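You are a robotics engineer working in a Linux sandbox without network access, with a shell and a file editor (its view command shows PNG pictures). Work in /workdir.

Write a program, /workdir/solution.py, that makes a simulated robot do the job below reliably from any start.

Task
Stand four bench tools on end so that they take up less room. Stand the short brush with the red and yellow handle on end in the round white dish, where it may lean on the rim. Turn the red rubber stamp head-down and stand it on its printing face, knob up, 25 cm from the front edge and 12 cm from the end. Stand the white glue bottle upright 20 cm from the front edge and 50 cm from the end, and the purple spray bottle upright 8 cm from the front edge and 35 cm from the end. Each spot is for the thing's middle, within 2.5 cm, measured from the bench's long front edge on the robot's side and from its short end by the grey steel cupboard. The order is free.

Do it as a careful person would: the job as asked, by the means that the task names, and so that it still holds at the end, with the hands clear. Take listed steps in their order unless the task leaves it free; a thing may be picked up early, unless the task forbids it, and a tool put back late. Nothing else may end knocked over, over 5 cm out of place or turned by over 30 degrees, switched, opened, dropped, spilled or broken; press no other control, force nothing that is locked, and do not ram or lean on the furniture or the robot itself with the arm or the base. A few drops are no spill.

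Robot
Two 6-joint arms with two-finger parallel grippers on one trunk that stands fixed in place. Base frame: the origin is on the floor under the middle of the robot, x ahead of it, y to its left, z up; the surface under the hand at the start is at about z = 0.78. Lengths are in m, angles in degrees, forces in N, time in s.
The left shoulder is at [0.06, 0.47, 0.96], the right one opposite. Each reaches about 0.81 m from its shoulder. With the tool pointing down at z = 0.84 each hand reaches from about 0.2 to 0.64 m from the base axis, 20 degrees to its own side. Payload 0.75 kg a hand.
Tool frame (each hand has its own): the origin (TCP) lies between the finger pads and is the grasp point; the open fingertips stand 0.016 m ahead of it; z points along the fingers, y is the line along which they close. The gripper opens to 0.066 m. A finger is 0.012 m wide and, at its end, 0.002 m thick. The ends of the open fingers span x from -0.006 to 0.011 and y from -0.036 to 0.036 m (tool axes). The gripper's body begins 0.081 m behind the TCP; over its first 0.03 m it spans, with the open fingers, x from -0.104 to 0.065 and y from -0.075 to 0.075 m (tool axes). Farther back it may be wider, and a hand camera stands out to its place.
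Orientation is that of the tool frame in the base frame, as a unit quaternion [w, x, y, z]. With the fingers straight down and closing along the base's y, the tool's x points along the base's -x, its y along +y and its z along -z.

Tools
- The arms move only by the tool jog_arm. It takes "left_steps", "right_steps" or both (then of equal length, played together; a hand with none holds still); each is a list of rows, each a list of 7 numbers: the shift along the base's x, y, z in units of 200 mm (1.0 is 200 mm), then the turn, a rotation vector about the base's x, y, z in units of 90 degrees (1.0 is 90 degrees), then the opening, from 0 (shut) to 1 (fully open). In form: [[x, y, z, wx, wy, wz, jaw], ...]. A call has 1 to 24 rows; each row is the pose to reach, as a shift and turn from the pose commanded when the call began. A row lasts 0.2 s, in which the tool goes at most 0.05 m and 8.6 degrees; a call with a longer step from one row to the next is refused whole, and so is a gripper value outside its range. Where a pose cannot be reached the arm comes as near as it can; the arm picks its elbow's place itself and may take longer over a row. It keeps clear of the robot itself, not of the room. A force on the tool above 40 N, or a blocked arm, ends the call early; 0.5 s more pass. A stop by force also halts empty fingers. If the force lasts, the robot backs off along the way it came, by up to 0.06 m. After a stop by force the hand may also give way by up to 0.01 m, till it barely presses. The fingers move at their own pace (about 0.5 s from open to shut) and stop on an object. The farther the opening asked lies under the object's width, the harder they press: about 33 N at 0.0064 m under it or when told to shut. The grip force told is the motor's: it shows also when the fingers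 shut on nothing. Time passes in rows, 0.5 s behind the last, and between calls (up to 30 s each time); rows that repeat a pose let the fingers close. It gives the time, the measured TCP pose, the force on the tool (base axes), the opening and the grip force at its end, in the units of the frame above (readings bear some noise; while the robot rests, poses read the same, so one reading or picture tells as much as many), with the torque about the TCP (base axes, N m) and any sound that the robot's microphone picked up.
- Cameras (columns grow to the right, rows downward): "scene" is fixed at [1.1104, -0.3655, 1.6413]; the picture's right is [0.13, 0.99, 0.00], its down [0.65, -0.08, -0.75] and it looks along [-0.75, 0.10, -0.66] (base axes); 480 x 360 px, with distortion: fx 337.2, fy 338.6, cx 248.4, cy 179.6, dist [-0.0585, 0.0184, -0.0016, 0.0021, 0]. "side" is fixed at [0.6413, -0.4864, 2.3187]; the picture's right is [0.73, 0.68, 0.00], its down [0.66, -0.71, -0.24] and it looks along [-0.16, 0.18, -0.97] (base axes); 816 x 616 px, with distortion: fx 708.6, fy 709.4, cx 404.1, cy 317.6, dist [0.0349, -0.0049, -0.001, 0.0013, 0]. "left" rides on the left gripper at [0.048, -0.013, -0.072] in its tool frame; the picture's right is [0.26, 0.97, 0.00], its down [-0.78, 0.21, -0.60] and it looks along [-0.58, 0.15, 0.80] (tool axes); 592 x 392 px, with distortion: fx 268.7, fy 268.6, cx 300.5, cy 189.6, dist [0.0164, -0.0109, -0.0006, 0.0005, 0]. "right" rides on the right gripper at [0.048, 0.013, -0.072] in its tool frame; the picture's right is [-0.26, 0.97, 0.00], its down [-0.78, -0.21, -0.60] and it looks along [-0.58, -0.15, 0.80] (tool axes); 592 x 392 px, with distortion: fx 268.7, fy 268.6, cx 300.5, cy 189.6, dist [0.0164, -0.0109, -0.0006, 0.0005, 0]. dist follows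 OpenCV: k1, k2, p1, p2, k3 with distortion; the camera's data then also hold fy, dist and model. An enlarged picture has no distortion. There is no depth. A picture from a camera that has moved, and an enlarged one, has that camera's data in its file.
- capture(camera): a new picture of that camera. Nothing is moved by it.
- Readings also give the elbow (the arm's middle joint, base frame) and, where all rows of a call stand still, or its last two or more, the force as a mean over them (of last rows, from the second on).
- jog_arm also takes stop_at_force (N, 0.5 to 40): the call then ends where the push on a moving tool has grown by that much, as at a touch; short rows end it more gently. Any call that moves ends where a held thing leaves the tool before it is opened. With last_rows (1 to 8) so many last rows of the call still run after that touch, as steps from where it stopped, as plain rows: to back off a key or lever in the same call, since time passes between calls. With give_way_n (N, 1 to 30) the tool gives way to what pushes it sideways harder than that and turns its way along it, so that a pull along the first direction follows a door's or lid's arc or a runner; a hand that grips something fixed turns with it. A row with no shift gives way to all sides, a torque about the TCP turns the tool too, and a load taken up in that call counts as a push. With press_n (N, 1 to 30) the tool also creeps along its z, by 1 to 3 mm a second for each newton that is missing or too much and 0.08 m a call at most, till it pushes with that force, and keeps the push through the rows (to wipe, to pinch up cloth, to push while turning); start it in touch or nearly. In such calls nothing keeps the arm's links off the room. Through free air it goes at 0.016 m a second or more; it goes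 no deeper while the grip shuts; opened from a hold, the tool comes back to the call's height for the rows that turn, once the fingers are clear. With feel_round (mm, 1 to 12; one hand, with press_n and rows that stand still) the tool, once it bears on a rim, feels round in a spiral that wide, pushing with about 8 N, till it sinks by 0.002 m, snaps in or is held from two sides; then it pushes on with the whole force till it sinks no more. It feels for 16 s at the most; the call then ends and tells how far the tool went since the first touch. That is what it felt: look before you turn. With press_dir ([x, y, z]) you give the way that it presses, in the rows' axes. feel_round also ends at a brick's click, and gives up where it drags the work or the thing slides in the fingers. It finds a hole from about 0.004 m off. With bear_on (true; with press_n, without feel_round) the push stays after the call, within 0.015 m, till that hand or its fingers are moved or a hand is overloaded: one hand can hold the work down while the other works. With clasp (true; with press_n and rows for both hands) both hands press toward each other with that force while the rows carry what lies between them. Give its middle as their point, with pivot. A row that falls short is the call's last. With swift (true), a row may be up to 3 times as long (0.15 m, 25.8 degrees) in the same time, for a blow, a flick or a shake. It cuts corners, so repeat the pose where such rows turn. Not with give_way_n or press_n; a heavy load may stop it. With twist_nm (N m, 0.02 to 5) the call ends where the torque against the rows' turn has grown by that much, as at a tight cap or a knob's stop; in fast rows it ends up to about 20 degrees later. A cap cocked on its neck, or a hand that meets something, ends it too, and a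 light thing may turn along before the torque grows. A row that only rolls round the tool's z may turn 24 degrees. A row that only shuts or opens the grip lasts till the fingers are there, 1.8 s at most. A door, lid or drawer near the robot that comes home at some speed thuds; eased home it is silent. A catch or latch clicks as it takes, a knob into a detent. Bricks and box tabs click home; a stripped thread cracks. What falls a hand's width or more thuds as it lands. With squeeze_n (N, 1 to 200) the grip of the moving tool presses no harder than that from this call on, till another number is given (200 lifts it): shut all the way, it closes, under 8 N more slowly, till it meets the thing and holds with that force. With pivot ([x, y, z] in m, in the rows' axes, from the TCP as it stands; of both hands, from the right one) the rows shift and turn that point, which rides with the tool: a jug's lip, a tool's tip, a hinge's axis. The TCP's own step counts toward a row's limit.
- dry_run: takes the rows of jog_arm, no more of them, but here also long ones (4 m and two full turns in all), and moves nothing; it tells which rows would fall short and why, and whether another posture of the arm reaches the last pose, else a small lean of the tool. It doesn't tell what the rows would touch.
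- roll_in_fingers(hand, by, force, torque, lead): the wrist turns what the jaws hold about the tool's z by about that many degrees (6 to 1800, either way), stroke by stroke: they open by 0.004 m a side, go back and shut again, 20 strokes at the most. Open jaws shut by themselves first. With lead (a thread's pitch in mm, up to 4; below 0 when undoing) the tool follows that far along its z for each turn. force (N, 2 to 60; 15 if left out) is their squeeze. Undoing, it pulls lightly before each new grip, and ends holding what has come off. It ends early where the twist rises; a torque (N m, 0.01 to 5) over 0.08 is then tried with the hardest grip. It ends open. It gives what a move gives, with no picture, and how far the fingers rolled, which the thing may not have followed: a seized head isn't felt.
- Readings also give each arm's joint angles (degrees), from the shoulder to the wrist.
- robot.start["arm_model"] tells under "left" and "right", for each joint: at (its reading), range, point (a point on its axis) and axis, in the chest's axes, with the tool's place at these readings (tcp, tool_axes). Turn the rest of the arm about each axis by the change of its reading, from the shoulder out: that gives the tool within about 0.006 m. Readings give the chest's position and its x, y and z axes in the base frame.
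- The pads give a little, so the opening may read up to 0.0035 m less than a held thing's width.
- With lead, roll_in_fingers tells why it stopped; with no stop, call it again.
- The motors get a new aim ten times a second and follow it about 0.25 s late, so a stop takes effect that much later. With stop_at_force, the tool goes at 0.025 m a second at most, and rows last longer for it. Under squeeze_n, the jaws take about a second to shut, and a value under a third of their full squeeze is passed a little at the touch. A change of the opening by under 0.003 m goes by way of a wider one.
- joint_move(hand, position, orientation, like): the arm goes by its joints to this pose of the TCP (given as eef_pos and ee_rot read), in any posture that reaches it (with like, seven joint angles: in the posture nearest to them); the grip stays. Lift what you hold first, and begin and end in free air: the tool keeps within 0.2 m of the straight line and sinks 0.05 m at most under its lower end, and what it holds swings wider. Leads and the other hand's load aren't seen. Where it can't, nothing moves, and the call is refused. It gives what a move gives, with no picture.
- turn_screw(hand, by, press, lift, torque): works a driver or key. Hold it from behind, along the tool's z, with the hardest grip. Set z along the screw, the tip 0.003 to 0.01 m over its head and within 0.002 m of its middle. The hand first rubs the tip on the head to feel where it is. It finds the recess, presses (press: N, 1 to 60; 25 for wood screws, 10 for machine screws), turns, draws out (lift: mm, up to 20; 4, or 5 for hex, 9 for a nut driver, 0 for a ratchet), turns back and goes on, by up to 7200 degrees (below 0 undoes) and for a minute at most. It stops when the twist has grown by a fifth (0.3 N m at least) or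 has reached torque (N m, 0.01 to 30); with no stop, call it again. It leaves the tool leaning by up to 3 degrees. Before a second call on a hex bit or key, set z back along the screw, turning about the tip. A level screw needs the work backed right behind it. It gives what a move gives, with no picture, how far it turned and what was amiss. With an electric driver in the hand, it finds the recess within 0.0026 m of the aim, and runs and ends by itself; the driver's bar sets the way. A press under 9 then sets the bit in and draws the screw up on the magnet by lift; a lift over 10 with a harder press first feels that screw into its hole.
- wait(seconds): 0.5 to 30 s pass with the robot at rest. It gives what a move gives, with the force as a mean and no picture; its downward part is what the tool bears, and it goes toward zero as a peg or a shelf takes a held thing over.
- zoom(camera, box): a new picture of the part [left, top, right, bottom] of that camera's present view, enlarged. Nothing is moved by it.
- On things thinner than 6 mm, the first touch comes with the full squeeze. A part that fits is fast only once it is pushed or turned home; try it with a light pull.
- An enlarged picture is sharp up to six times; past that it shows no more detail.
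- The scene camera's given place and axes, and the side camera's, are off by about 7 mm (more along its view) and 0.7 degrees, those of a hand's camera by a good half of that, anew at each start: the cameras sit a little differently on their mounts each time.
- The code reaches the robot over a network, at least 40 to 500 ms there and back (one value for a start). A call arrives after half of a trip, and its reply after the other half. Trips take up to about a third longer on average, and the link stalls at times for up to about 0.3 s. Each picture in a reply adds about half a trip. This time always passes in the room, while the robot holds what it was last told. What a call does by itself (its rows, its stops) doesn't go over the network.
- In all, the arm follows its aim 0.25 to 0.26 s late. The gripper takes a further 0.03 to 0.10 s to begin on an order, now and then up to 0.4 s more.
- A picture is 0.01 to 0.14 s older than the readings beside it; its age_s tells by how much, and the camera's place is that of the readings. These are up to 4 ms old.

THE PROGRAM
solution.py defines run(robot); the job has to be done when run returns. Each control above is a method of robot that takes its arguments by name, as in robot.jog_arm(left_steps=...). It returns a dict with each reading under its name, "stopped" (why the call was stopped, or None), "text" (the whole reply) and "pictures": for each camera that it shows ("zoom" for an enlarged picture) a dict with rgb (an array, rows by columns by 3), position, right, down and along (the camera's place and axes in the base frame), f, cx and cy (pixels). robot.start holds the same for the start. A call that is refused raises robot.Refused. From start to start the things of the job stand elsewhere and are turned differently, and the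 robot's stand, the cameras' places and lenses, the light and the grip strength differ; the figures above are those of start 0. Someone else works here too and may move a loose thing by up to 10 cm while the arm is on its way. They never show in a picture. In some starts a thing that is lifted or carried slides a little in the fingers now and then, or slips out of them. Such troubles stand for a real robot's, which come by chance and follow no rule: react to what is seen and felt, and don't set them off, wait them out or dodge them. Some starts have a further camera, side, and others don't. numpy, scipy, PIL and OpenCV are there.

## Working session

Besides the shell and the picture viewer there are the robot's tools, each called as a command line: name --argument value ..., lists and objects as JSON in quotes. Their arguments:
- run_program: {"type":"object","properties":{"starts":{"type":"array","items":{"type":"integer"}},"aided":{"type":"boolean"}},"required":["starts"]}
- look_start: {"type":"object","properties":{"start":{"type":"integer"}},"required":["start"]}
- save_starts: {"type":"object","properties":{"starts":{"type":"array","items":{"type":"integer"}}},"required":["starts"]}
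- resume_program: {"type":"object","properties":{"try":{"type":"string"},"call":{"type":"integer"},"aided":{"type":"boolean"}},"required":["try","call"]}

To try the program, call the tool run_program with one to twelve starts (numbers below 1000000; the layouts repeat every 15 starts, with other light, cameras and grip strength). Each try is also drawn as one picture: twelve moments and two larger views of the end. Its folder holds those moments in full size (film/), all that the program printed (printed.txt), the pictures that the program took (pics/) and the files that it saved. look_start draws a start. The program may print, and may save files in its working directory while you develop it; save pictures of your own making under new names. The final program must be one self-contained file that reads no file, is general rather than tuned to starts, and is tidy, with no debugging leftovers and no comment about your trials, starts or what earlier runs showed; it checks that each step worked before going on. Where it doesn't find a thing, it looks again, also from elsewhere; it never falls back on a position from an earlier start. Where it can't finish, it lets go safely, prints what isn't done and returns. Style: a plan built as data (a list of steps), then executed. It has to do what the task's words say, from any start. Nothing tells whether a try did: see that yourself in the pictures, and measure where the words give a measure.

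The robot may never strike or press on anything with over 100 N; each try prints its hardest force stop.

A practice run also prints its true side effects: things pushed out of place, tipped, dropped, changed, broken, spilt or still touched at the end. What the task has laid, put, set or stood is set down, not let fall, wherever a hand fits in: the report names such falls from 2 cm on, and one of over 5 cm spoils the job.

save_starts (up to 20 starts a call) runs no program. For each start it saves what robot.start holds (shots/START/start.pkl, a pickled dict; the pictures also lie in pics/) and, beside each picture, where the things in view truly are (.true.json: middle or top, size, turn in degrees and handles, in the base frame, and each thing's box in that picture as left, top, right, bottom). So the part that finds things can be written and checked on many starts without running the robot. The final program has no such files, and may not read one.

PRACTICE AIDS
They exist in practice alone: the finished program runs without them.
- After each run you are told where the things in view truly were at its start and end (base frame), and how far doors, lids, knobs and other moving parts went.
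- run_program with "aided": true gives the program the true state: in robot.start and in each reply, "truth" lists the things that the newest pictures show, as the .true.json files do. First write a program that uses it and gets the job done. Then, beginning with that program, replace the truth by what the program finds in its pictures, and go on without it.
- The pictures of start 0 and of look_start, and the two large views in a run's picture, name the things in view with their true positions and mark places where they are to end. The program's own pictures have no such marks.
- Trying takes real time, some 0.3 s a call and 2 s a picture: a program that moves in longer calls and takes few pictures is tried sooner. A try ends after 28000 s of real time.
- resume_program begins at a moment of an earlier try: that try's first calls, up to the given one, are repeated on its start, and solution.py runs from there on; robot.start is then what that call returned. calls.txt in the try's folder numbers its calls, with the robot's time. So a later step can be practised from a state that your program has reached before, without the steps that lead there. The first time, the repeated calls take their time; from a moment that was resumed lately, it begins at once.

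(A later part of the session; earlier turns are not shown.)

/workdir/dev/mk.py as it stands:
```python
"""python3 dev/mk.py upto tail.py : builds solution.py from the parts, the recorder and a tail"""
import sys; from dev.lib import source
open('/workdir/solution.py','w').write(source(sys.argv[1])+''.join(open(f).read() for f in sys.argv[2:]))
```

run_program --starts '[35,36,37,33]' --aided true

```text
start 35: the program ran to its end; ended at 536 s after 315 calls; force stops 0; side effects: none; picture: runs/026_start35/film.png
truly, at the start (base frame, m): suede brush middle [0.242, 0.006, 0.79], turned -100.0 degrees; dip dish top [0.411, 0.005, 0.788], turned 92.0 degrees; shoe cleaner spray middle [0.285, 0.279, 0.892], turned 0.0 degrees; bench end top [0.37, 0.11, 0.78], turned -90.0 degrees; pre-inked stamp middle [0.516, 0.121, 0.795], turned -91.0 degrees; glue bottle middle [0.325, -0.194, 0.867], turned -137.0 degrees; packing strip top [0.34, -0.47, 0.78], turned -90.0 degrees; shoe cleaner spray trigger middle [0.254, 0.279, 0.96], turned to -0.0 degrees (shut 0.0, open 20.0); short end of the ankle strap middle [0.511, -0.179, 0.866]; dipping dish middle [0.411, 0.005, 0.803], turned 92.0 degrees; short end of the ankle strap middle [0.512, -0.267, 0.866]; parcel scale tare button middle [0.514, -0.07, 0.799], slid to -0.0 (shut 0.0, open 0.002); ankle strap middle [0.548, -0.212, 0.843]; silver left shoe ankle chain middle [0.569, -0.219, 0.827], turned to 0.0 degrees (shut -70.0, open 70.0); solid toe form middle [0.326, 0.12, 0.796], turned -90.0 degrees; left party shoe middle [0.611, -0.185, 0.834], turned -86.0 degrees
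truly, at the end (base frame, m): suede brush middle [0.387, -0.003, 0.854], turned 10.0 degrees; dip dish top [0.408, 0.005, 0.788], turned 91.0 degrees; shoe cleaner spray middle [0.281, 0.001, 0.892], turned -60.0 degrees; bench end top [0.37, 0.11, 0.78], turned -90.0 degrees; pre-inked stamp middle [0.452, 0.228, 0.816], turned -75.0 degrees; glue bottle middle [0.403, -0.15, 0.867], turned -157.0 degrees; packing strip top [0.34, -0.47, 0.78], turned -90.0 degrees
truly, parts that move: shoe cleaner spray trigger turns from 0 (shut) to 20 (open) degrees: -0 at the start, -0 to -0 on the way, -0 at the end; parcel scale tare button slides from 0 (shut) to 2 (open) mm: -0 at the start, -0 to -0 on the way, -0 at the end; silver left shoe ankle chain turns from -70 (shut) to 70 (open) degrees: 0 at the start, 0 to 0 on the way, 0 at the end; silver right shoe ankle chain turns from -70 (shut) to 70 (open) degrees: 0 at the start, 0 to 0 on the way, 0 at the end; blower head turns from -30 (shut) to 25 (open) degrees: -0 at the start, -0 to -0 on the way, -0 at the end; blower switch turns from -12 (shut) to 12 (open) degrees: -12 at the start, -12 to -12 on the way, -12 at the end; heat dial turns from -45 (shut) to 45 (open) degrees: -45 at the start, -45 to -45 on the way, -45 at the end; blower fan turns from 0 (shut) to 360 (open) degrees: 0 at the start, 0 to 0 on the way, 0 at the end

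start 36: the program ran to its end; ended at 498 s after 315 calls; force stops 0; side effects: none; picture: runs/026_start36/film.png
truly, at the start (base frame, m): suede brush middle [0.301, 0.018, 0.79], turned 41.0 degrees; dip dish top [0.475, 0.045, 0.788], turned 12.0 degrees; shoe cleaner spray middle [0.334, 0.363, 0.892], turned 0.0 degrees; bench end top [0.42, 0.16, 0.78], turned -90.0 degrees; pre-inked stamp middle [0.566, 0.171, 0.795], turned -91.0 degrees; glue bottle middle [0.374, -0.143, 0.867], turned 92.0 degrees; packing strip top [0.39, -0.42, 0.78], turned -90.0 degrees; shoe cleaner spray trigger middle [0.303, 0.363, 0.96], turned to -0.0 degrees (shut 0.0, open 20.0); short end of the ankle strap middle [0.561, -0.129, 0.866]; dipping dish middle [0.475, 0.045, 0.803], turned 12.0 degrees; short end of the ankle strap middle [0.562, -0.217, 0.866]; solid toe form middle [0.376, 0.17, 0.796], turned -90.0 degrees; ankle strap middle [0.598, -0.162, 0.843]; parcel scale tare button middle [0.564, -0.02, 0.799], slid to -0.0 (shut 0.0, open 0.002); silver left shoe ankle chain middle [0.619, -0.169, 0.827], turned to 0.0 degrees (shut -70.0, open 70.0); ankle strap middle [0.594, -0.253, 0.841]
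truly, at the end (base frame, m): suede brush middle [0.446, 0.041, 0.854], turned 14.0 degrees; dip dish top [0.468, 0.045, 0.788], turned 13.0 degrees; shoe cleaner spray middle [0.332, 0.049, 0.892], turned -60.0 degrees; bench end top [0.42, 0.16, 0.78], turned -90.0 degrees; pre-inked stamp middle [0.504, 0.277, 0.816], turned -61.0 degrees; glue bottle middle [0.456, -0.098, 0.867], turned 102.0 degrees; packing strip top [0.39, -0.42, 0.78], turned -90.0 degrees; lid of the front GOLD EU 36 box middle [0.339, -0.898, 0.938], turned -89.0 degrees
truly, parts that move: shoe cleaner spray trigger turns from 0 (shut) to 20 (open) degrees: -0 at the start, -0 to -0 on the way, -0 at the end; parcel scale tare button slides from 0 (shut) to 2 (open) mm: -0 at the start, -0 to -0 on the way, -0 at the end; silver left shoe ankle chain turns from -70 (shut) to 70 (open) degrees: 0 at the start, 0 to 0 on the way, 0 at the end; blower switch turns from -12 (shut) to 12 (open) degrees: -12 at the start, -12 to -12 on the way, -12 at the end; heat dial turns from -45 (shut) to 45 (open) degrees: -45 at the start, -45 to -45 on the way, -45 at the end; blower head turns from -30 (shut) to 25 (open) degrees: -0 at the start, -0 to -0 on the way, -0 at the end; silver right shoe ankle chain turns from -70 (shut) to 70 (open) degrees: 0 at the start, 0 to 0 on the way, 0 at the end; print key slides from 0 (shut) to 2 (open) mm: -0 at the start, -0 to -0 on the way, -0 at the end

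start 37: the program ran to its end; ended at 481 s after 273 calls; force stops 0; side effects: none; picture: runs/026_start37/film.png
truly, at the start (base frame, m): suede brush middle [0.254, -0.03, 0.79], turned 106.0 degrees; dip dish top [0.415, -0.031, 0.788], turned 135.0 degrees; shoe cleaner spray middle [0.292, 0.28, 0.892], turned 0.0 degrees; bench end top [0.37, 0.11, 0.78], turned -90.0 degrees; pre-inked stamp middle [0.516, 0.121, 0.795], turned -91.0 degrees; glue bottle middle [0.354, -0.27, 0.867], turned -147.0 degrees; packing strip top [0.34, -0.47, 0.78], turned -90.0 degrees; shoe cleaner spray trigger middle [0.261, 0.28, 0.96], turned to -0.0 degrees (shut 0.0, open 20.0); short end of the ankle strap middle [0.511, -0.179, 0.866]; solid toe form middle [0.326, 0.12, 0.796], turned -90.0 degrees; dipping dish middle [0.415, -0.031, 0.803], turned 135.0 degrees; short end of the ankle strap middle [0.512, -0.268, 0.866]; ankle strap middle [0.548, -0.212, 0.843]; parcel scale tare button middle [0.514, -0.07, 0.799], slid to -0.0 (shut 0.0, open 0.002); silver left shoe ankle chain middle [0.569, -0.219, 0.827], turned to 0.0 degrees (shut -70.0, open 70.0); ankle strap middle [0.544, -0.304, 0.841]
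truly, at the end (base frame, m): suede brush middle [0.387, -0.024, 0.854], turned -13.0 degrees; dip dish top [0.408, -0.033, 0.788], turned 133.0 degrees; shoe cleaner spray middle [0.288, -0.001, 0.892], turned -60.0 degrees; bench end top [0.37, 0.11, 0.78], turned -90.0 degrees; pre-inked stamp middle [0.455, 0.226, 0.816], turned -60.0 degrees; glue bottle middle [0.409, -0.151, 0.867], turned -146.0 degrees; packing strip top [0.34, -0.47, 0.78], turned -90.0 degrees
truly, parts that move: shoe cleaner spray trigger turns from 0 (shut) to 20 (open) degrees: -0 at the start, -0 to -0 on the way, -0 at the end; parcel scale tare button slides from 0 (shut) to 2 (open) mm: -0 at the start, -0 to -0 on the way, -0 at the end; silver left shoe ankle chain turns from -70 (shut) to 70 (open) degrees: 0 at the start, 0 to 0 on the way, 0 at the end; silver right shoe ankle chain turns from -70 (shut) to 70 (open) degrees: 0 at the start, 0 to 0 on the way, 0 at the end; blower switch turns from -12 (shut) to 12 (open) degrees: -12 at the start, -12 to -12 on the way, -12 at the end; blower head turns from -30 (shut) to 25 (open) degrees: -0 at the start, -0 to -0 on the way, -0 at the end; heat dial turns from -45 (shut) to 45 (open) degrees: -45 at the start, -45 to -45 on the way, -45 at the end; blower fan turns from 0 (shut) to 360 (open) degrees: 0 at the start, 0 to 0 on the way, 0 at the end

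start 33: the program ran to its end; ended at 596 s after 314 calls; force stops 0; side effects: none; picture: runs/026_start33/film.png
truly, at the start (base frame, m): suede brush middle [0.307, -0.001, 0.79], turned -88.0 degrees; dip dish top [0.417, -0.033, 0.788], turned -91.0 degrees; shoe cleaner spray middle [0.28, 0.138, 0.892], turned 0.0 degrees; bench end top [0.37, 0.11, 0.78], turned -90.0 degrees; pre-inked stamp middle [0.516, 0.121, 0.795], turned -91.0 degrees; glue bottle middle [0.331, -0.309, 0.867], turned -67.0 degrees; packing strip top [0.34, -0.47, 0.78], turned -90.0 degrees; shoe cleaner spray trigger middle [0.249, 0.138, 0.96], turned to -0.0 degrees (shut 0.0, open 20.0); solid toe form middle [0.392, 0.107, 0.796], turned -84.0 degrees; short end of the ankle strap middle [0.511, -0.179, 0.866]; short end of the ankle strap middle [0.512, -0.267, 0.866]; dipping dish middle [0.417, -0.033, 0.803], turned -91.0 degrees; ankle strap middle [0.548, -0.212, 0.843]; parcel scale tare button middle [0.514, -0.07, 0.799], slid to -0.0 (shut 0.0, open 0.002); ankle strap middle [0.544, -0.303, 0.841]; silver left shoe ankle chain middle [0.569, -0.219, 0.827], turned to 0.0 degrees (shut -70.0, open 70.0)
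truly, at the end (base frame, m): suede brush middle [0.417, -0.062, 0.854], turned 94.0 degrees; dip dish top [0.415, -0.041, 0.788], turned -91.0 degrees; shoe cleaner spray middle [0.276, 0.003, 0.892], turned -31.0 degrees; bench end top [0.37, 0.11, 0.78], turned -90.0 degrees; pre-inked stamp middle [0.454, 0.226, 0.816], turned -61.0 degrees; glue bottle middle [0.403, -0.144, 0.867], turned -91.0 degrees; packing strip top [0.34, -0.47, 0.78], turned -90.0 degrees
truly, parts that move: shoe cleaner spray trigger turns from 0 (shut) to 20 (open) degrees: -0 at the start, -0 to -0 on the way, -0 at the end; parcel scale tare button slides from 0 (shut) to 2 (open) mm: -0 at the start, -0 to -0 on the way, -0 at the end; silver left shoe ankle chain turns from -70 (shut) to 70 (open) degrees: 0 at the start, 0 to 0 on the way, 0 at the end; silver right shoe ankle chain turns from -70 (shut) to 70 (open) degrees: 0 at the start, 0 to 0 on the way, 0 at the end; blower head turns from -30 (shut) to 25 (open) degrees: -0 at the start, -0 to -0 on the way, -0 at the end; blower switch turns from -12 (shut) to 12 (open) degrees: -12 at the start, -12 to -12 on the way, -12 at the end; heat dial turns from -45 (shut) to 45 (open) degrees: -45 at the start, -45 to -45 on the way, -45 at the end; print key slides from 0 (shut) to 2 (open) mm: -0 at the start, -0 to -0 on the way, -0 at the end
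```

```bash
cd /workdir; python3 dev/mk.py 99; awk 'length>116{print FNR": "length}' solution.py; grep -n "_say\|truth\|pickle\|open(" solution.py; md5sum solution.py; cp solution.py /tmp/solution_027.py; rm -rf /tmp/src_027; cp -r src /tmp/src_027; tail -28 solution.py; ls runs | grep -o "start[0-9]*" | sort -u | sed 's/start//' | sort -n | tr '\n' ' '
```

```text
4b777c5968722381974948fe7577c71d  solution.py


PLAN = [
    StandIn(BRUSH, DISH),
    StandAt(GLUE, from_front=0.20, from_end=0.50),
    StandAt(SPRAY, from_front=0.08, from_end=0.35),
    StandAt(STAMP, from_front=0.25, from_end=0.12),
]
TRANSFERS, SETBACKS = 40, 14    # how many of each the job may take


def run(robot):
    job, setbacks = Job(robot, PLAN), 0
    for _ in range(TRANSFERS):
        try:
            job.review()
            if not job.open_steps():
                break
            job.advance()
        except (Trouble, robot.Refused, ValueError) as trouble:
            print("Setback:", trouble)
            job.in_doubt, setbacks = True, setbacks + 1
            if setbacks == SETBACKS:
                break
    with suppress(Trouble):
        job.park(job.arms)
    for step in job.open_steps():
        print(f"Not done: the {step.thing.name} does not stand in its place.")
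0 1 2 3 4 5 6 7 8 9 10 11 12 13 14 15 16 17 18 19 20 21 22 23 24 25 26 27 28 29 30 31 32 33 34 35 36 37 41 42 43 44 45 46 47 48 49 50 51 52 53 54 55 56 57 58 59 2016 2019 2056 2059 2063 2068 2083 6006 
```

run_program --starts '[60,61,62,63,64,65,66,67]' --aided false

```text
start 60: the program ran to its end; ended at 638 s after 354 calls; force stops 0; side effects: none; picture: runs/027_start60/film.png
truly, at the start (base frame, m): suede brush middle [0.285, -0.028, 0.79], turned 98.0 degrees; dip dish top [0.413, -0.041, 0.788], turned -18.0 degrees; shoe cleaner spray middle [0.298, 0.197, 0.892], turned 0.0 degrees; bench end top [0.37, 0.11, 0.78], turned -90.0 degrees; pre-inked stamp middle [0.516, 0.121, 0.795], turned -91.0 degrees; glue bottle middle [0.321, -0.323, 0.867], turned -21.0 degrees; packing strip top [0.34, -0.47, 0.78], turned -90.0 degrees; shoe cleaner spray trigger middle [0.267, 0.197, 0.96], turned to -0.0 degrees (shut 0.0, open 20.0); short end of the ankle strap middle [0.511, -0.179, 0.866]; dipping dish middle [0.413, -0.041, 0.803], turned -18.0 degrees; short end of the ankle strap middle [0.512, -0.267, 0.866]; parcel scale tare button middle [0.514, -0.07, 0.799], slid to -0.0 (shut 0.0, open 0.002); ankle strap middle [0.548, -0.212, 0.843]; solid toe form middle [0.326, 0.12, 0.796], turned -90.0 degrees; silver left shoe ankle chain middle [0.569, -0.219, 0.827], turned to 0.0 degrees (shut -70.0, open 70.0); left party shoe middle [0.611, -0.185, 0.834], turned -86.0 degrees
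truly, at the end (base frame, m): suede brush middle [0.388, -0.033, 0.854], turned -19.0 degrees; dip dish top [0.408, -0.041, 0.788], turned -18.0 degrees; shoe cleaner spray middle [0.288, -0.002, 0.892], turned -44.0 degrees; bench end top [0.37, 0.11, 0.78], turned -90.0 degrees; pre-inked stamp middle [0.451, 0.23, 0.816], turned -76.0 degrees; glue bottle middle [0.404, -0.147, 0.867], turned 20.0 degrees; packing strip top [0.34, -0.47, 0.78], turned -90.0 degrees
truly, parts that move: shoe cleaner spray trigger turns from 0 (shut) to 20 (open) degrees: -0 at the start, -0 to -0 on the way, -0 at the end; parcel scale tare button slides from 0 (shut) to 2 (open) mm: -0 at the start, -0 to -0 on the way, -0 at the end; silver left shoe ankle chain turns from -70 (shut) to 70 (open) degrees: 0 at the start, 0 to 0 on the way, 0 at the end; silver right shoe ankle chain turns from -70 (shut) to 70 (open) degrees: 0 at the start, 0 to 0 on the way, 0 at the end; blower switch turns from -12 (shut) to 12 (open) degrees: -12 at the start, -12 to -12 on the way, -12 at the end; blower head turns from -30 (shut) to 25 (open) degrees: -0 at the start, -0 to -0 on the way, -0 at the end; heat dial turns from -45 (shut) to 45 (open) degrees: -45 at the start, -45 to -45 on the way, -45 at the end; blower fan turns from 0 (shut) to 360 (open) degrees: 0 at the start, 0 to 0 on the way, 0 at the end

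start 61: the program ran to its end; ended at 691 s after 364 calls; force stops 0; side effects: none; picture: runs/027_start61/film.png
truly, at the start (base frame, m): suede brush middle [0.264, -0.076, 0.79], turned 129.0 degrees; dip dish top [0.426, -0.022, 0.788], turned -81.0 degrees; shoe cleaner spray middle [0.294, 0.185, 0.892], turned 0.0 degrees; bench end top [0.37, 0.11, 0.78], turned -90.0 degrees; pre-inked stamp middle [0.516, 0.121, 0.795], turned -91.0 degrees; glue bottle middle [0.339, -0.175, 0.867], turned -176.0 degrees; packing strip top [0.34, -0.47, 0.78], turned -90.0 degrees; shoe cleaner spray trigger middle [0.263, 0.185, 0.96], turned to -0.0 degrees (shut 0.0, open 20.0); dipping dish middle [0.426, -0.022, 0.803], turned -81.0 degrees; short end of the ankle strap middle [0.511, -0.179, 0.866]; parcel scale tare button middle [0.514, -0.07, 0.799], slid to -0.0 (shut 0.0, open 0.002); solid toe form middle [0.326, 0.12, 0.796], turned -90.0 degrees; short end of the ankle strap middle [0.512, -0.267, 0.866]; ankle strap middle [0.548, -0.212, 0.843]; silver left shoe ankle chain middle [0.569, -0.219, 0.827], turned to 0.0 degrees (shut -70.0, open 70.0); heat dial middle [0.638, 0.235, 0.84], turned to -45.0 degrees (shut -45.0, open 45.0)
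truly, at the end (base frame, m): suede brush middle [0.401, -0.01, 0.854], turned -12.0 degrees; dip dish top [0.42, -0.018, 0.788], turned -79.0 degrees; shoe cleaner spray middle [0.274, 0.005, 0.892], turned -44.0 degrees; bench end top [0.37, 0.11, 0.78], turned -90.0 degrees; pre-inked stamp middle [0.453, 0.23, 0.816], turned -150.0 degrees; glue bottle middle [0.401, -0.152, 0.867], turned 173.0 degrees; packing strip top [0.34, -0.47, 0.78], turned -90.0 degrees
truly, parts that move: shoe cleaner spray trigger turns from 0 (shut) to 20 (open) degrees: -0 at the start, -0 to -0 on the way, -0 at the end; parcel scale tare button slides from 0 (shut) to 2 (open) mm: -0 at the start, -0 to -0 on the way, -0 at the end; silver left shoe ankle chain turns from -70 (shut) to 70 (open) degrees: 0 at the start, 0 to 0 on the way, 0 at the end; heat dial turns from -45 (shut) to 45 (open) degrees: -45 at the start, -45 to -45 on the way, -45 at the end; blower head turns from -30 (shut) to 25 (open) degrees: -0 at the start, -0 to -0 on the way, -0 at the end; blower switch turns from -12 (shut) to 12 (open) degrees: -12 at the start, -12 to -12 on the way, -12 at the end; blower fan turns from 0 (shut) to 360 (open) degrees: 0 at the start, 0 to 0 on the way, 0 at the end; silver right shoe ankle chain turns from -70 (shut) to 70 (open) degrees: 0 at the start, 0 to 0 on the way, 0 at the end

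start 62: the program ran to its end; ended at 690 s after 330 calls; force stops 0; side effects: none; picture: runs/027_start62/film.png
truly, at the start (base frame, m): suede brush middle [0.302, 0.003, 0.79], turned 68.0 degrees; dip dish top [0.403, 0.007, 0.788], turned -1.0 degrees; shoe cleaner spray middle [0.273, 0.123, 0.892], turned 0.0 degrees; bench end top [0.37, 0.11, 0.78], turned -90.0 degrees; pre-inked stamp middle [0.516, 0.121, 0.795], turned -91.0 degrees; glue bottle middle [0.339, -0.362, 0.867], turned -50.0 degrees; packing strip top [0.34, -0.47, 0.78], turned -90.0 degrees; shoe cleaner spray trigger middle [0.242, 0.123, 0.96], turned to -0.0 degrees (shut 0.0, open 20.0); short end of the ankle strap middle [0.511, -0.179, 0.866]; short end of the ankle strap middle [0.512, -0.267, 0.866]; solid toe form middle [0.392, 0.118, 0.796], turned -89.0 degrees; dipping dish middle [0.403, 0.007, 0.803], turned -1.0 degrees; ankle strap middle [0.548, -0.212, 0.843]; parcel scale tare button middle [0.514, -0.07, 0.799], slid to -0.0 (shut 0.0, open 0.002); silver left shoe ankle chain middle [0.569, -0.219, 0.827], turned to 0.0 degrees (shut -70.0, open 70.0); ankle strap middle [0.544, -0.303, 0.841]
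truly, at the end (base frame, m): suede brush middle [0.402, -0.018, 0.854], turned 93.0 degrees; dip dish top [0.401, 0.002, 0.788], turned 1.0 degrees; shoe cleaner spray middle [0.282, 0.003, 0.892], turned -30.0 degrees; bench end top [0.37, 0.11, 0.78], turned -90.0 degrees; pre-inked stamp middle [0.454, 0.227, 0.816], turned -61.0 degrees; glue bottle middle [0.404, -0.147, 0.867], turned -52.0 degrees; packing strip top [0.34, -0.47, 0.78], turned -90.0 degrees
truly, parts that move: shoe cleaner spray trigger turns from 0 (shut) to 20 (open) degrees: -0 at the start, -0 to -0 on the way, -0 at the end; parcel scale tare button slides from 0 (shut) to 2 (open) mm: -0 at the start, -0 to -0 on the way, -0 at the end; silver left shoe ankle chain turns from -70 (shut) to 70 (open) degrees: 0 at the start, 0 to 0 on the way, 0 at the end; silver right shoe ankle chain turns from -70 (shut) to 70 (open) degrees: 0 at the start, 0 to 0 on the way, 0 at the end; blower head turns from -30 (shut) to 25 (open) degrees: -0 at the start, -0 to -0 on the way, -0 at the end; blower switch turns from -12 (shut) to 12 (open) degrees: -12 at the start, -12 to -12 on the way, -12 at the end; heat dial turns from -45 (shut) to 45 (open) degrees: -45 at the start, -45 to -45 on the way, -45 at the end; print key slides from 0 (shut) to 2 (open) mm: -0 at the start, -0 to -0 on the way, -0 at the end

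start 63: the program ran to its end; ended at 724 s after 413 calls; force stops 0; side effects: none; picture: runs/027_start63/film.png
truly, at the start (base frame, m): suede brush middle [0.307, -0.001, 0.79], turned -88.0 degrees; dip dish top [0.417, -0.033, 0.788], turned -91.0 degrees; shoe cleaner spray middle [0.28, 0.138, 0.892], turned 0.0 degrees; bench end top [0.37, 0.11, 0.78], turned -90.0 degrees; pre-inked stamp middle [0.516, 0.121, 0.795], turned -91.0 degrees; glue bottle middle [0.331, -0.309, 0.867], turned -67.0 degrees; packing strip top [0.34, -0.47, 0.78], turned -90.0 degrees; shoe cleaner spray trigger middle [0.249, 0.138, 0.96], turned to -0.0 degrees (shut 0.0, open 20.0); solid toe form middle [0.392, 0.107, 0.796], turned -84.0 degrees; dipping dish middle [0.417, -0.033, 0.803], turned -91.0 degrees; blower switch middle [0.64, 0.16, 0.836], turned to -12.0 degrees (shut -12.0, open 12.0); heat dial middle [0.638, 0.235, 0.84], turned to -45.0 degrees (shut -45.0, open 45.0); short end of the ankle strap middle [0.511, -0.179, 0.866]; short end of the ankle strap middle [0.512, -0.268, 0.866]; parcel scale tare button middle [0.514, -0.07, 0.799], slid to -0.0 (shut 0.0, open 0.002); blower head middle [0.728, 0.2, 0.945], turned to -0.0 degrees (shut -30.0, open 25.0)
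truly, at the end (base frame, m): suede brush middle [0.416, -0.059, 0.854], turned 93.0 degrees; dip dish top [0.415, -0.038, 0.788], turned -91.0 degrees; shoe cleaner spray middle [0.281, 0.0, 0.892], turned -32.0 degrees; bench end top [0.37, 0.11, 0.78], turned -90.0 degrees; pre-inked stamp middle [0.454, 0.227, 0.816], turned -59.0 degrees; glue bottle middle [0.407, -0.146, 0.867], turned -28.0 degrees; packing strip top [0.34, -0.47, 0.78], turned -90.0 degrees
truly, parts that move: shoe cleaner spray trigger turns from 0 (shut) to 20 (open) degrees: -0 at the start, -0 to -0 on the way, -0 at the end; blower switch turns from -12 (shut) to 12 (open) degrees: -12 at the start, -12 to -12 on the way, -12 at the end; heat dial turns from -45 (shut) to 45 (open) degrees: -45 at the start, -45 to -45 on the way, -45 at the end; parcel scale tare button slides from 0 (shut) to 2 (open) mm: -0 at the start, -0 to -0 on the way, -0 at the end; blower head turns from -30 (shut) to 25 (open) degrees: -0 at the start, -0 to -0 on the way, -0 at the end; silver left shoe ankle chain turns from -70 (shut) to 70 (open) degrees: 0 at the start, 0 to 0 on the way, 0 at the end; silver right shoe ankle chain turns from -70 (shut) to 70 (open) degrees: 0 at the start, 0 to 0 on the way, 0 at the end; print key slides from 0 (shut) to 2 (open) mm: -0 at the start, -0 to -0 on the way, -0 at the end

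start 64: the program ran to its end; ended at 632 s after 356 calls; force stops 0; side effects: none; picture: runs/027_start64/film.png
truly, at the start (base frame, m): suede brush middle [0.258, 0.046, 0.79], turned -33.0 degrees; dip dish top [0.415, -0.03, 0.788], turned -114.0 degrees; shoe cleaner spray middle [0.291, 0.227, 0.892], turned 0.0 degrees; bench end top [0.37, 0.11, 0.78], turned -90.0 degrees; pre-inked stamp middle [0.516, 0.121, 0.795], turned -91.0 degrees; glue bottle middle [0.333, -0.3, 0.867], turned 104.0 degrees; packing strip top [0.34, -0.47, 0.78], turned -90.0 degrees; shoe cleaner spray trigger middle [0.26, 0.227, 0.96], turned to -0.0 degrees (shut 0.0, open 20.0); short end of the ankle strap middle [0.511, -0.179, 0.866]; short end of the ankle strap middle [0.512, -0.268, 0.866]; solid toe form middle [0.326, 0.12, 0.796], turned -90.0 degrees; dipping dish middle [0.415, -0.03, 0.803], turned -114.0 degrees; ankle strap middle [0.548, -0.212, 0.843]; parcel scale tare button middle [0.514, -0.07, 0.799], slid to -0.0 (shut 0.0, open 0.002); silver left shoe ankle chain middle [0.569, -0.219, 0.827], turned to 0.0 degrees (shut -70.0, open 70.0); ankle strap middle [0.544, -0.304, 0.841]
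truly, at the end (base frame, m): suede brush middle [0.426, -0.002, 0.854], turned -105.0 degrees; dip dish top [0.416, -0.026, 0.788], turned -114.0 degrees; shoe cleaner spray middle [0.281, 0.0, 0.892], turned -31.0 degrees; bench end top [0.37, 0.11, 0.78], turned -90.0 degrees; pre-inked stamp middle [0.455, 0.225, 0.816], turned -75.0 degrees; glue bottle middle [0.404, -0.15, 0.867], turned 93.0 degrees; packing strip top [0.34, -0.47, 0.78], turned -90.0 degrees
truly, parts that move: shoe cleaner spray trigger turns from 0 (shut) to 20 (open) degrees: -0 at the start, -0 to -0 on the way, -0 at the end; parcel scale tare button slides from 0 (shut) to 2 (open) mm: -0 at the start, -0 to -0 on the way, -0 at the end; silver left shoe ankle chain turns from -70 (shut) to 70 (open) degrees: 0 at the start, 0 to 0 on the way, 0 at the end; silver right shoe ankle chain turns from -70 (shut) to 70 (open) degrees: 0 at the start, 0 to 0 on the way, 0 at the end; blower switch turns from -12 (shut) to 12 (open) degrees: -12 at the start, -12 to -12 on the way, -12 at the end; blower head turns from -30 (shut) to 25 (open) degrees: -0 at the start, -0 to -0 on the way, -0 at the end; heat dial turns from -45 (shut) to 45 (open) degrees: -45 at the start, -45 to -45 on the way, -45 at the end; print key slides from 0 (shut) to 2 (open) mm: -0 at the start, -0 to -0 on the way, -0 at the end

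start 65: the program ran to its end; ended at 537 s after 316 calls; force stops 0; side effects: none; picture: runs/027_start65/film.png
truly, at the start (base frame, m): suede brush middle [0.242, 0.006, 0.79], turned -100.0 degrees; dip dish top [0.411, 0.005, 0.788], turned 92.0 degrees; shoe cleaner spray middle [0.285, 0.279, 0.892], turned 0.0 degrees; bench end top [0.37, 0.11, 0.78], turned -90.0 degrees; pre-inked stamp middle [0.516, 0.121, 0.795], turned -91.0 degrees; glue bottle middle [0.325, -0.194, 0.867], turned -137.0 degrees; packing strip top [0.34, -0.47, 0.78], turned -90.0 degrees; shoe cleaner spray trigger middle [0.254, 0.279, 0.96], turned to -0.0 degrees (shut 0.0, open 20.0); solid toe form middle [0.326, 0.12, 0.796], turned -90.0 degrees; dipping dish middle [0.411, 0.005, 0.803], turned 92.0 degrees; short end of the ankle strap middle [0.511, -0.179, 0.866]; parcel scale tare button middle [0.514, -0.07, 0.799], slid to -0.0 (shut 0.0, open 0.002); short end of the ankle strap middle [0.512, -0.268, 0.866]; ankle strap middle [0.548, -0.212, 0.843]; blower switch middle [0.64, 0.16, 0.836], turned to -12.0 degrees (shut -12.0, open 12.0); heat dial middle [0.638, 0.235, 0.84], turned to -45.0 degrees (shut -45.0, open 45.0)
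truly, at the end (base frame, m): suede brush middle [0.386, -0.004, 0.854], turned 11.0 degrees; dip dish top [0.406, 0.003, 0.788], turned 92.0 degrees; shoe cleaner spray middle [0.281, 0.002, 0.892], turned -60.0 degrees; bench end top [0.37, 0.11, 0.78], turned -90.0 degrees; pre-inked stamp middle [0.453, 0.229, 0.816], turned -74.0 degrees; glue bottle middle [0.404, -0.159, 0.867], turned -134.0 degrees; packing strip top [0.34, -0.47, 0.78], turned -90.0 degrees
truly, parts that move: shoe cleaner spray trigger turns from 0 (shut) to 20 (open) degrees: -0 at the start, -0 to -0 on the way, -0 at the end; parcel scale tare button slides from 0 (shut) to 2 (open) mm: -0 at the start, -0 to -0 on the way, -0 at the end; blower switch turns from -12 (shut) to 12 (open) degrees: -12 at the start, -12 to -12 on the way, -12 at the end; heat dial turns from -45 (shut) to 45 (open) degrees: -45 at the start, -45 to -45 on the way, -45 at the end; silver left shoe ankle chain turns from -70 (shut) to 70 (open) degrees: 0 at the start, 0 to 0 on the way, 0 at the end; blower head turns from -30 (shut) to 25 (open) degrees: -0 at the start, -0 to -0 on the way, -0 at the end; silver right shoe ankle chain turns from -70 (shut) to 70 (open) degrees: 0 at the start, 0 to 0 on the way, 0 at the end; print key slides from 0 (shut) to 2 (open) mm: -0 at the start, -0 to -0 on the way, -0 at the end

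start 66: the program ran to its end; ended at 625 s after 323 calls; force stops 0; side effects: none; picture: runs/027_start66/film.png
truly, at the start (base frame, m): suede brush middle [0.301, 0.018, 0.79], turned 41.0 degrees; dip dish top [0.475, 0.045, 0.788], turned 12.0 degrees; shoe cleaner spray middle [0.334, 0.363, 0.892], turned 0.0 degrees; bench end top [0.42, 0.16, 0.78], turned -90.0 degrees; pre-inked stamp middle [0.566, 0.171, 0.795], turned -91.0 degrees; glue bottle middle [0.374, -0.143, 0.867], turned 92.0 degrees; packing strip top [0.39, -0.42, 0.78], turned -90.0 degrees; shoe cleaner spray trigger middle [0.303, 0.363, 0.96], turned to -0.0 degrees (shut 0.0, open 20.0); short end of the ankle strap middle [0.561, -0.129, 0.866]; dipping dish middle [0.475, 0.045, 0.803], turned 12.0 degrees; short end of the ankle strap middle [0.562, -0.217, 0.866]; parcel scale tare button middle [0.564, -0.02, 0.799], slid to -0.0 (shut 0.0, open 0.002); ankle strap middle [0.598, -0.162, 0.843]; solid toe form middle [0.376, 0.17, 0.796], turned -90.0 degrees; silver left shoe ankle chain middle [0.619, -0.169, 0.827], turned to 0.0 degrees (shut -70.0, open 70.0); ankle strap middle [0.594, -0.253, 0.841]
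truly, at the end (base frame, m): suede brush middle [0.447, 0.039, 0.854], turned 14.0 degrees; dip dish top [0.469, 0.043, 0.788], turned 13.0 degrees; shoe cleaner spray middle [0.338, 0.047, 0.892], turned -59.0 degrees; bench end top [0.42, 0.16, 0.78], turned -90.0 degrees; pre-inked stamp middle [0.503, 0.278, 0.816], turned -61.0 degrees; glue bottle middle [0.452, -0.103, 0.867], turned 104.0 degrees; packing strip top [0.39, -0.42, 0.78], turned -90.0 degrees; lid of the front GOLD EU 36 box middle [0.339, -0.898, 0.938], turned -89.0 degrees
truly, parts that move: shoe cleaner spray trigger turns from 0 (shut) to 20 (open) degrees: -0 at the start, -0 to -0 on the way, -0 at the end; parcel scale tare button slides from 0 (shut) to 2 (open) mm: -0 at the start, -0 to -0 on the way, -0 at the end; silver left shoe ankle chain turns from -70 (shut) to 70 (open) degrees: 0 at the start, 0 to 0 on the way, 0 at the end; blower switch turns from -12 (shut) to 12 (open) degrees: -12 at the start, -12 to -12 on the way, -12 at the end; heat dial turns from -45 (shut) to 45 (open) degrees: -45 at the start, -45 to -45 on the way, -45 at the end; blower head turns from -30 (shut) to 25 (open) degrees: -0 at the start, -0 to -0 on the way, -0 at the end; silver right shoe ankle chain turns from -70 (shut) to 70 (open) degrees: 0 at the start, 0 to 0 on the way, 0 at the end; print key slides from 0 (shut) to 2 (open) mm: -0 at the start, -0 to -0 on the way, -0 at the end

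start 67: the program ran to its end; ended at 624 s after 319 calls; force stops 0; side effects: none; picture: runs/027_start67/film.png
truly, at the start (base frame, m): suede brush middle [0.254, -0.03, 0.79], turned 106.0 degrees; dip dish top [0.415, -0.031, 0.788], turned 135.0 degrees; shoe cleaner spray middle [0.292, 0.28, 0.892], turned 0.0 degrees; bench end top [0.37, 0.11, 0.78], turned -90.0 degrees; pre-inked stamp middle [0.516, 0.121, 0.795], turned -91.0 degrees; glue bottle middle [0.354, -0.27, 0.867], turned -147.0 degrees; packing strip top [0.34, -0.47, 0.78], turned -90.0 degrees; shoe cleaner spray trigger middle [0.261, 0.28, 0.96], turned to -0.0 degrees (shut 0.0, open 20.0); dipping dish middle [0.415, -0.031, 0.803], turned 135.0 degrees; short end of the ankle strap middle [0.511, -0.179, 0.866]; solid toe form middle [0.326, 0.12, 0.796], turned -90.0 degrees; parcel scale tare button middle [0.514, -0.07, 0.799], slid to -0.0 (shut 0.0, open 0.002); short end of the ankle strap middle [0.512, -0.267, 0.866]; ankle strap middle [0.548, -0.212, 0.843]; silver left shoe ankle chain middle [0.569, -0.219, 0.827], turned to 0.0 degrees (shut -70.0, open 70.0); left party shoe middle [0.611, -0.185, 0.834], turned -86.0 degrees
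truly, at the end (base frame, m): suede brush middle [0.392, -0.042, 0.854], turned 28.0 degrees; dip dish top [0.411, -0.034, 0.788], turned 134.0 degrees; shoe cleaner spray middle [0.284, -0.006, 0.892], turned -60.0 degrees; bench end top [0.37, 0.11, 0.78], turned -90.0 degrees; pre-inked stamp middle [0.454, 0.226, 0.816], turned -60.0 degrees; glue bottle middle [0.404, -0.152, 0.867], turned -114.0 degrees; packing strip top [0.34, -0.47, 0.78], turned -90.0 degrees
truly, parts that move: shoe cleaner spray trigger turns from 0 (shut) to 20 (open) degrees: -0 at the start, -0 to -0 on the way, -0 at the end; parcel scale tare button slides from 0 (shut) to 2 (open) mm: -0 at the start, -0 to -0 on the way, -0 at the end; silver left shoe ankle chain turns from -70 (shut) to 70 (open) degrees: 0 at the start, 0 to 0 on the way, 0 at the end; silver right shoe ankle chain turns from -70 (shut) to 70 (open) degrees: 0 at the start, 0 to 0 on the way, 0 at the end; blower switch turns from -12 (shut) to 12 (open) degrees: -12 at the start, -12 to -12 on the way, -12 at the end; blower head turns from -30 (shut) to 25 (open) degrees: -0 at the start, -0 to -0 on the way, -0 at the end; heat dial turns from -45 (shut) to 45 (open) degrees: -45 at the start, -45 to -45 on the way, -45 at the end; print key slides from 0 (shut) to 2 (open) mm: -0 at the start, -0 to -0 on the way, -0 at the end
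```

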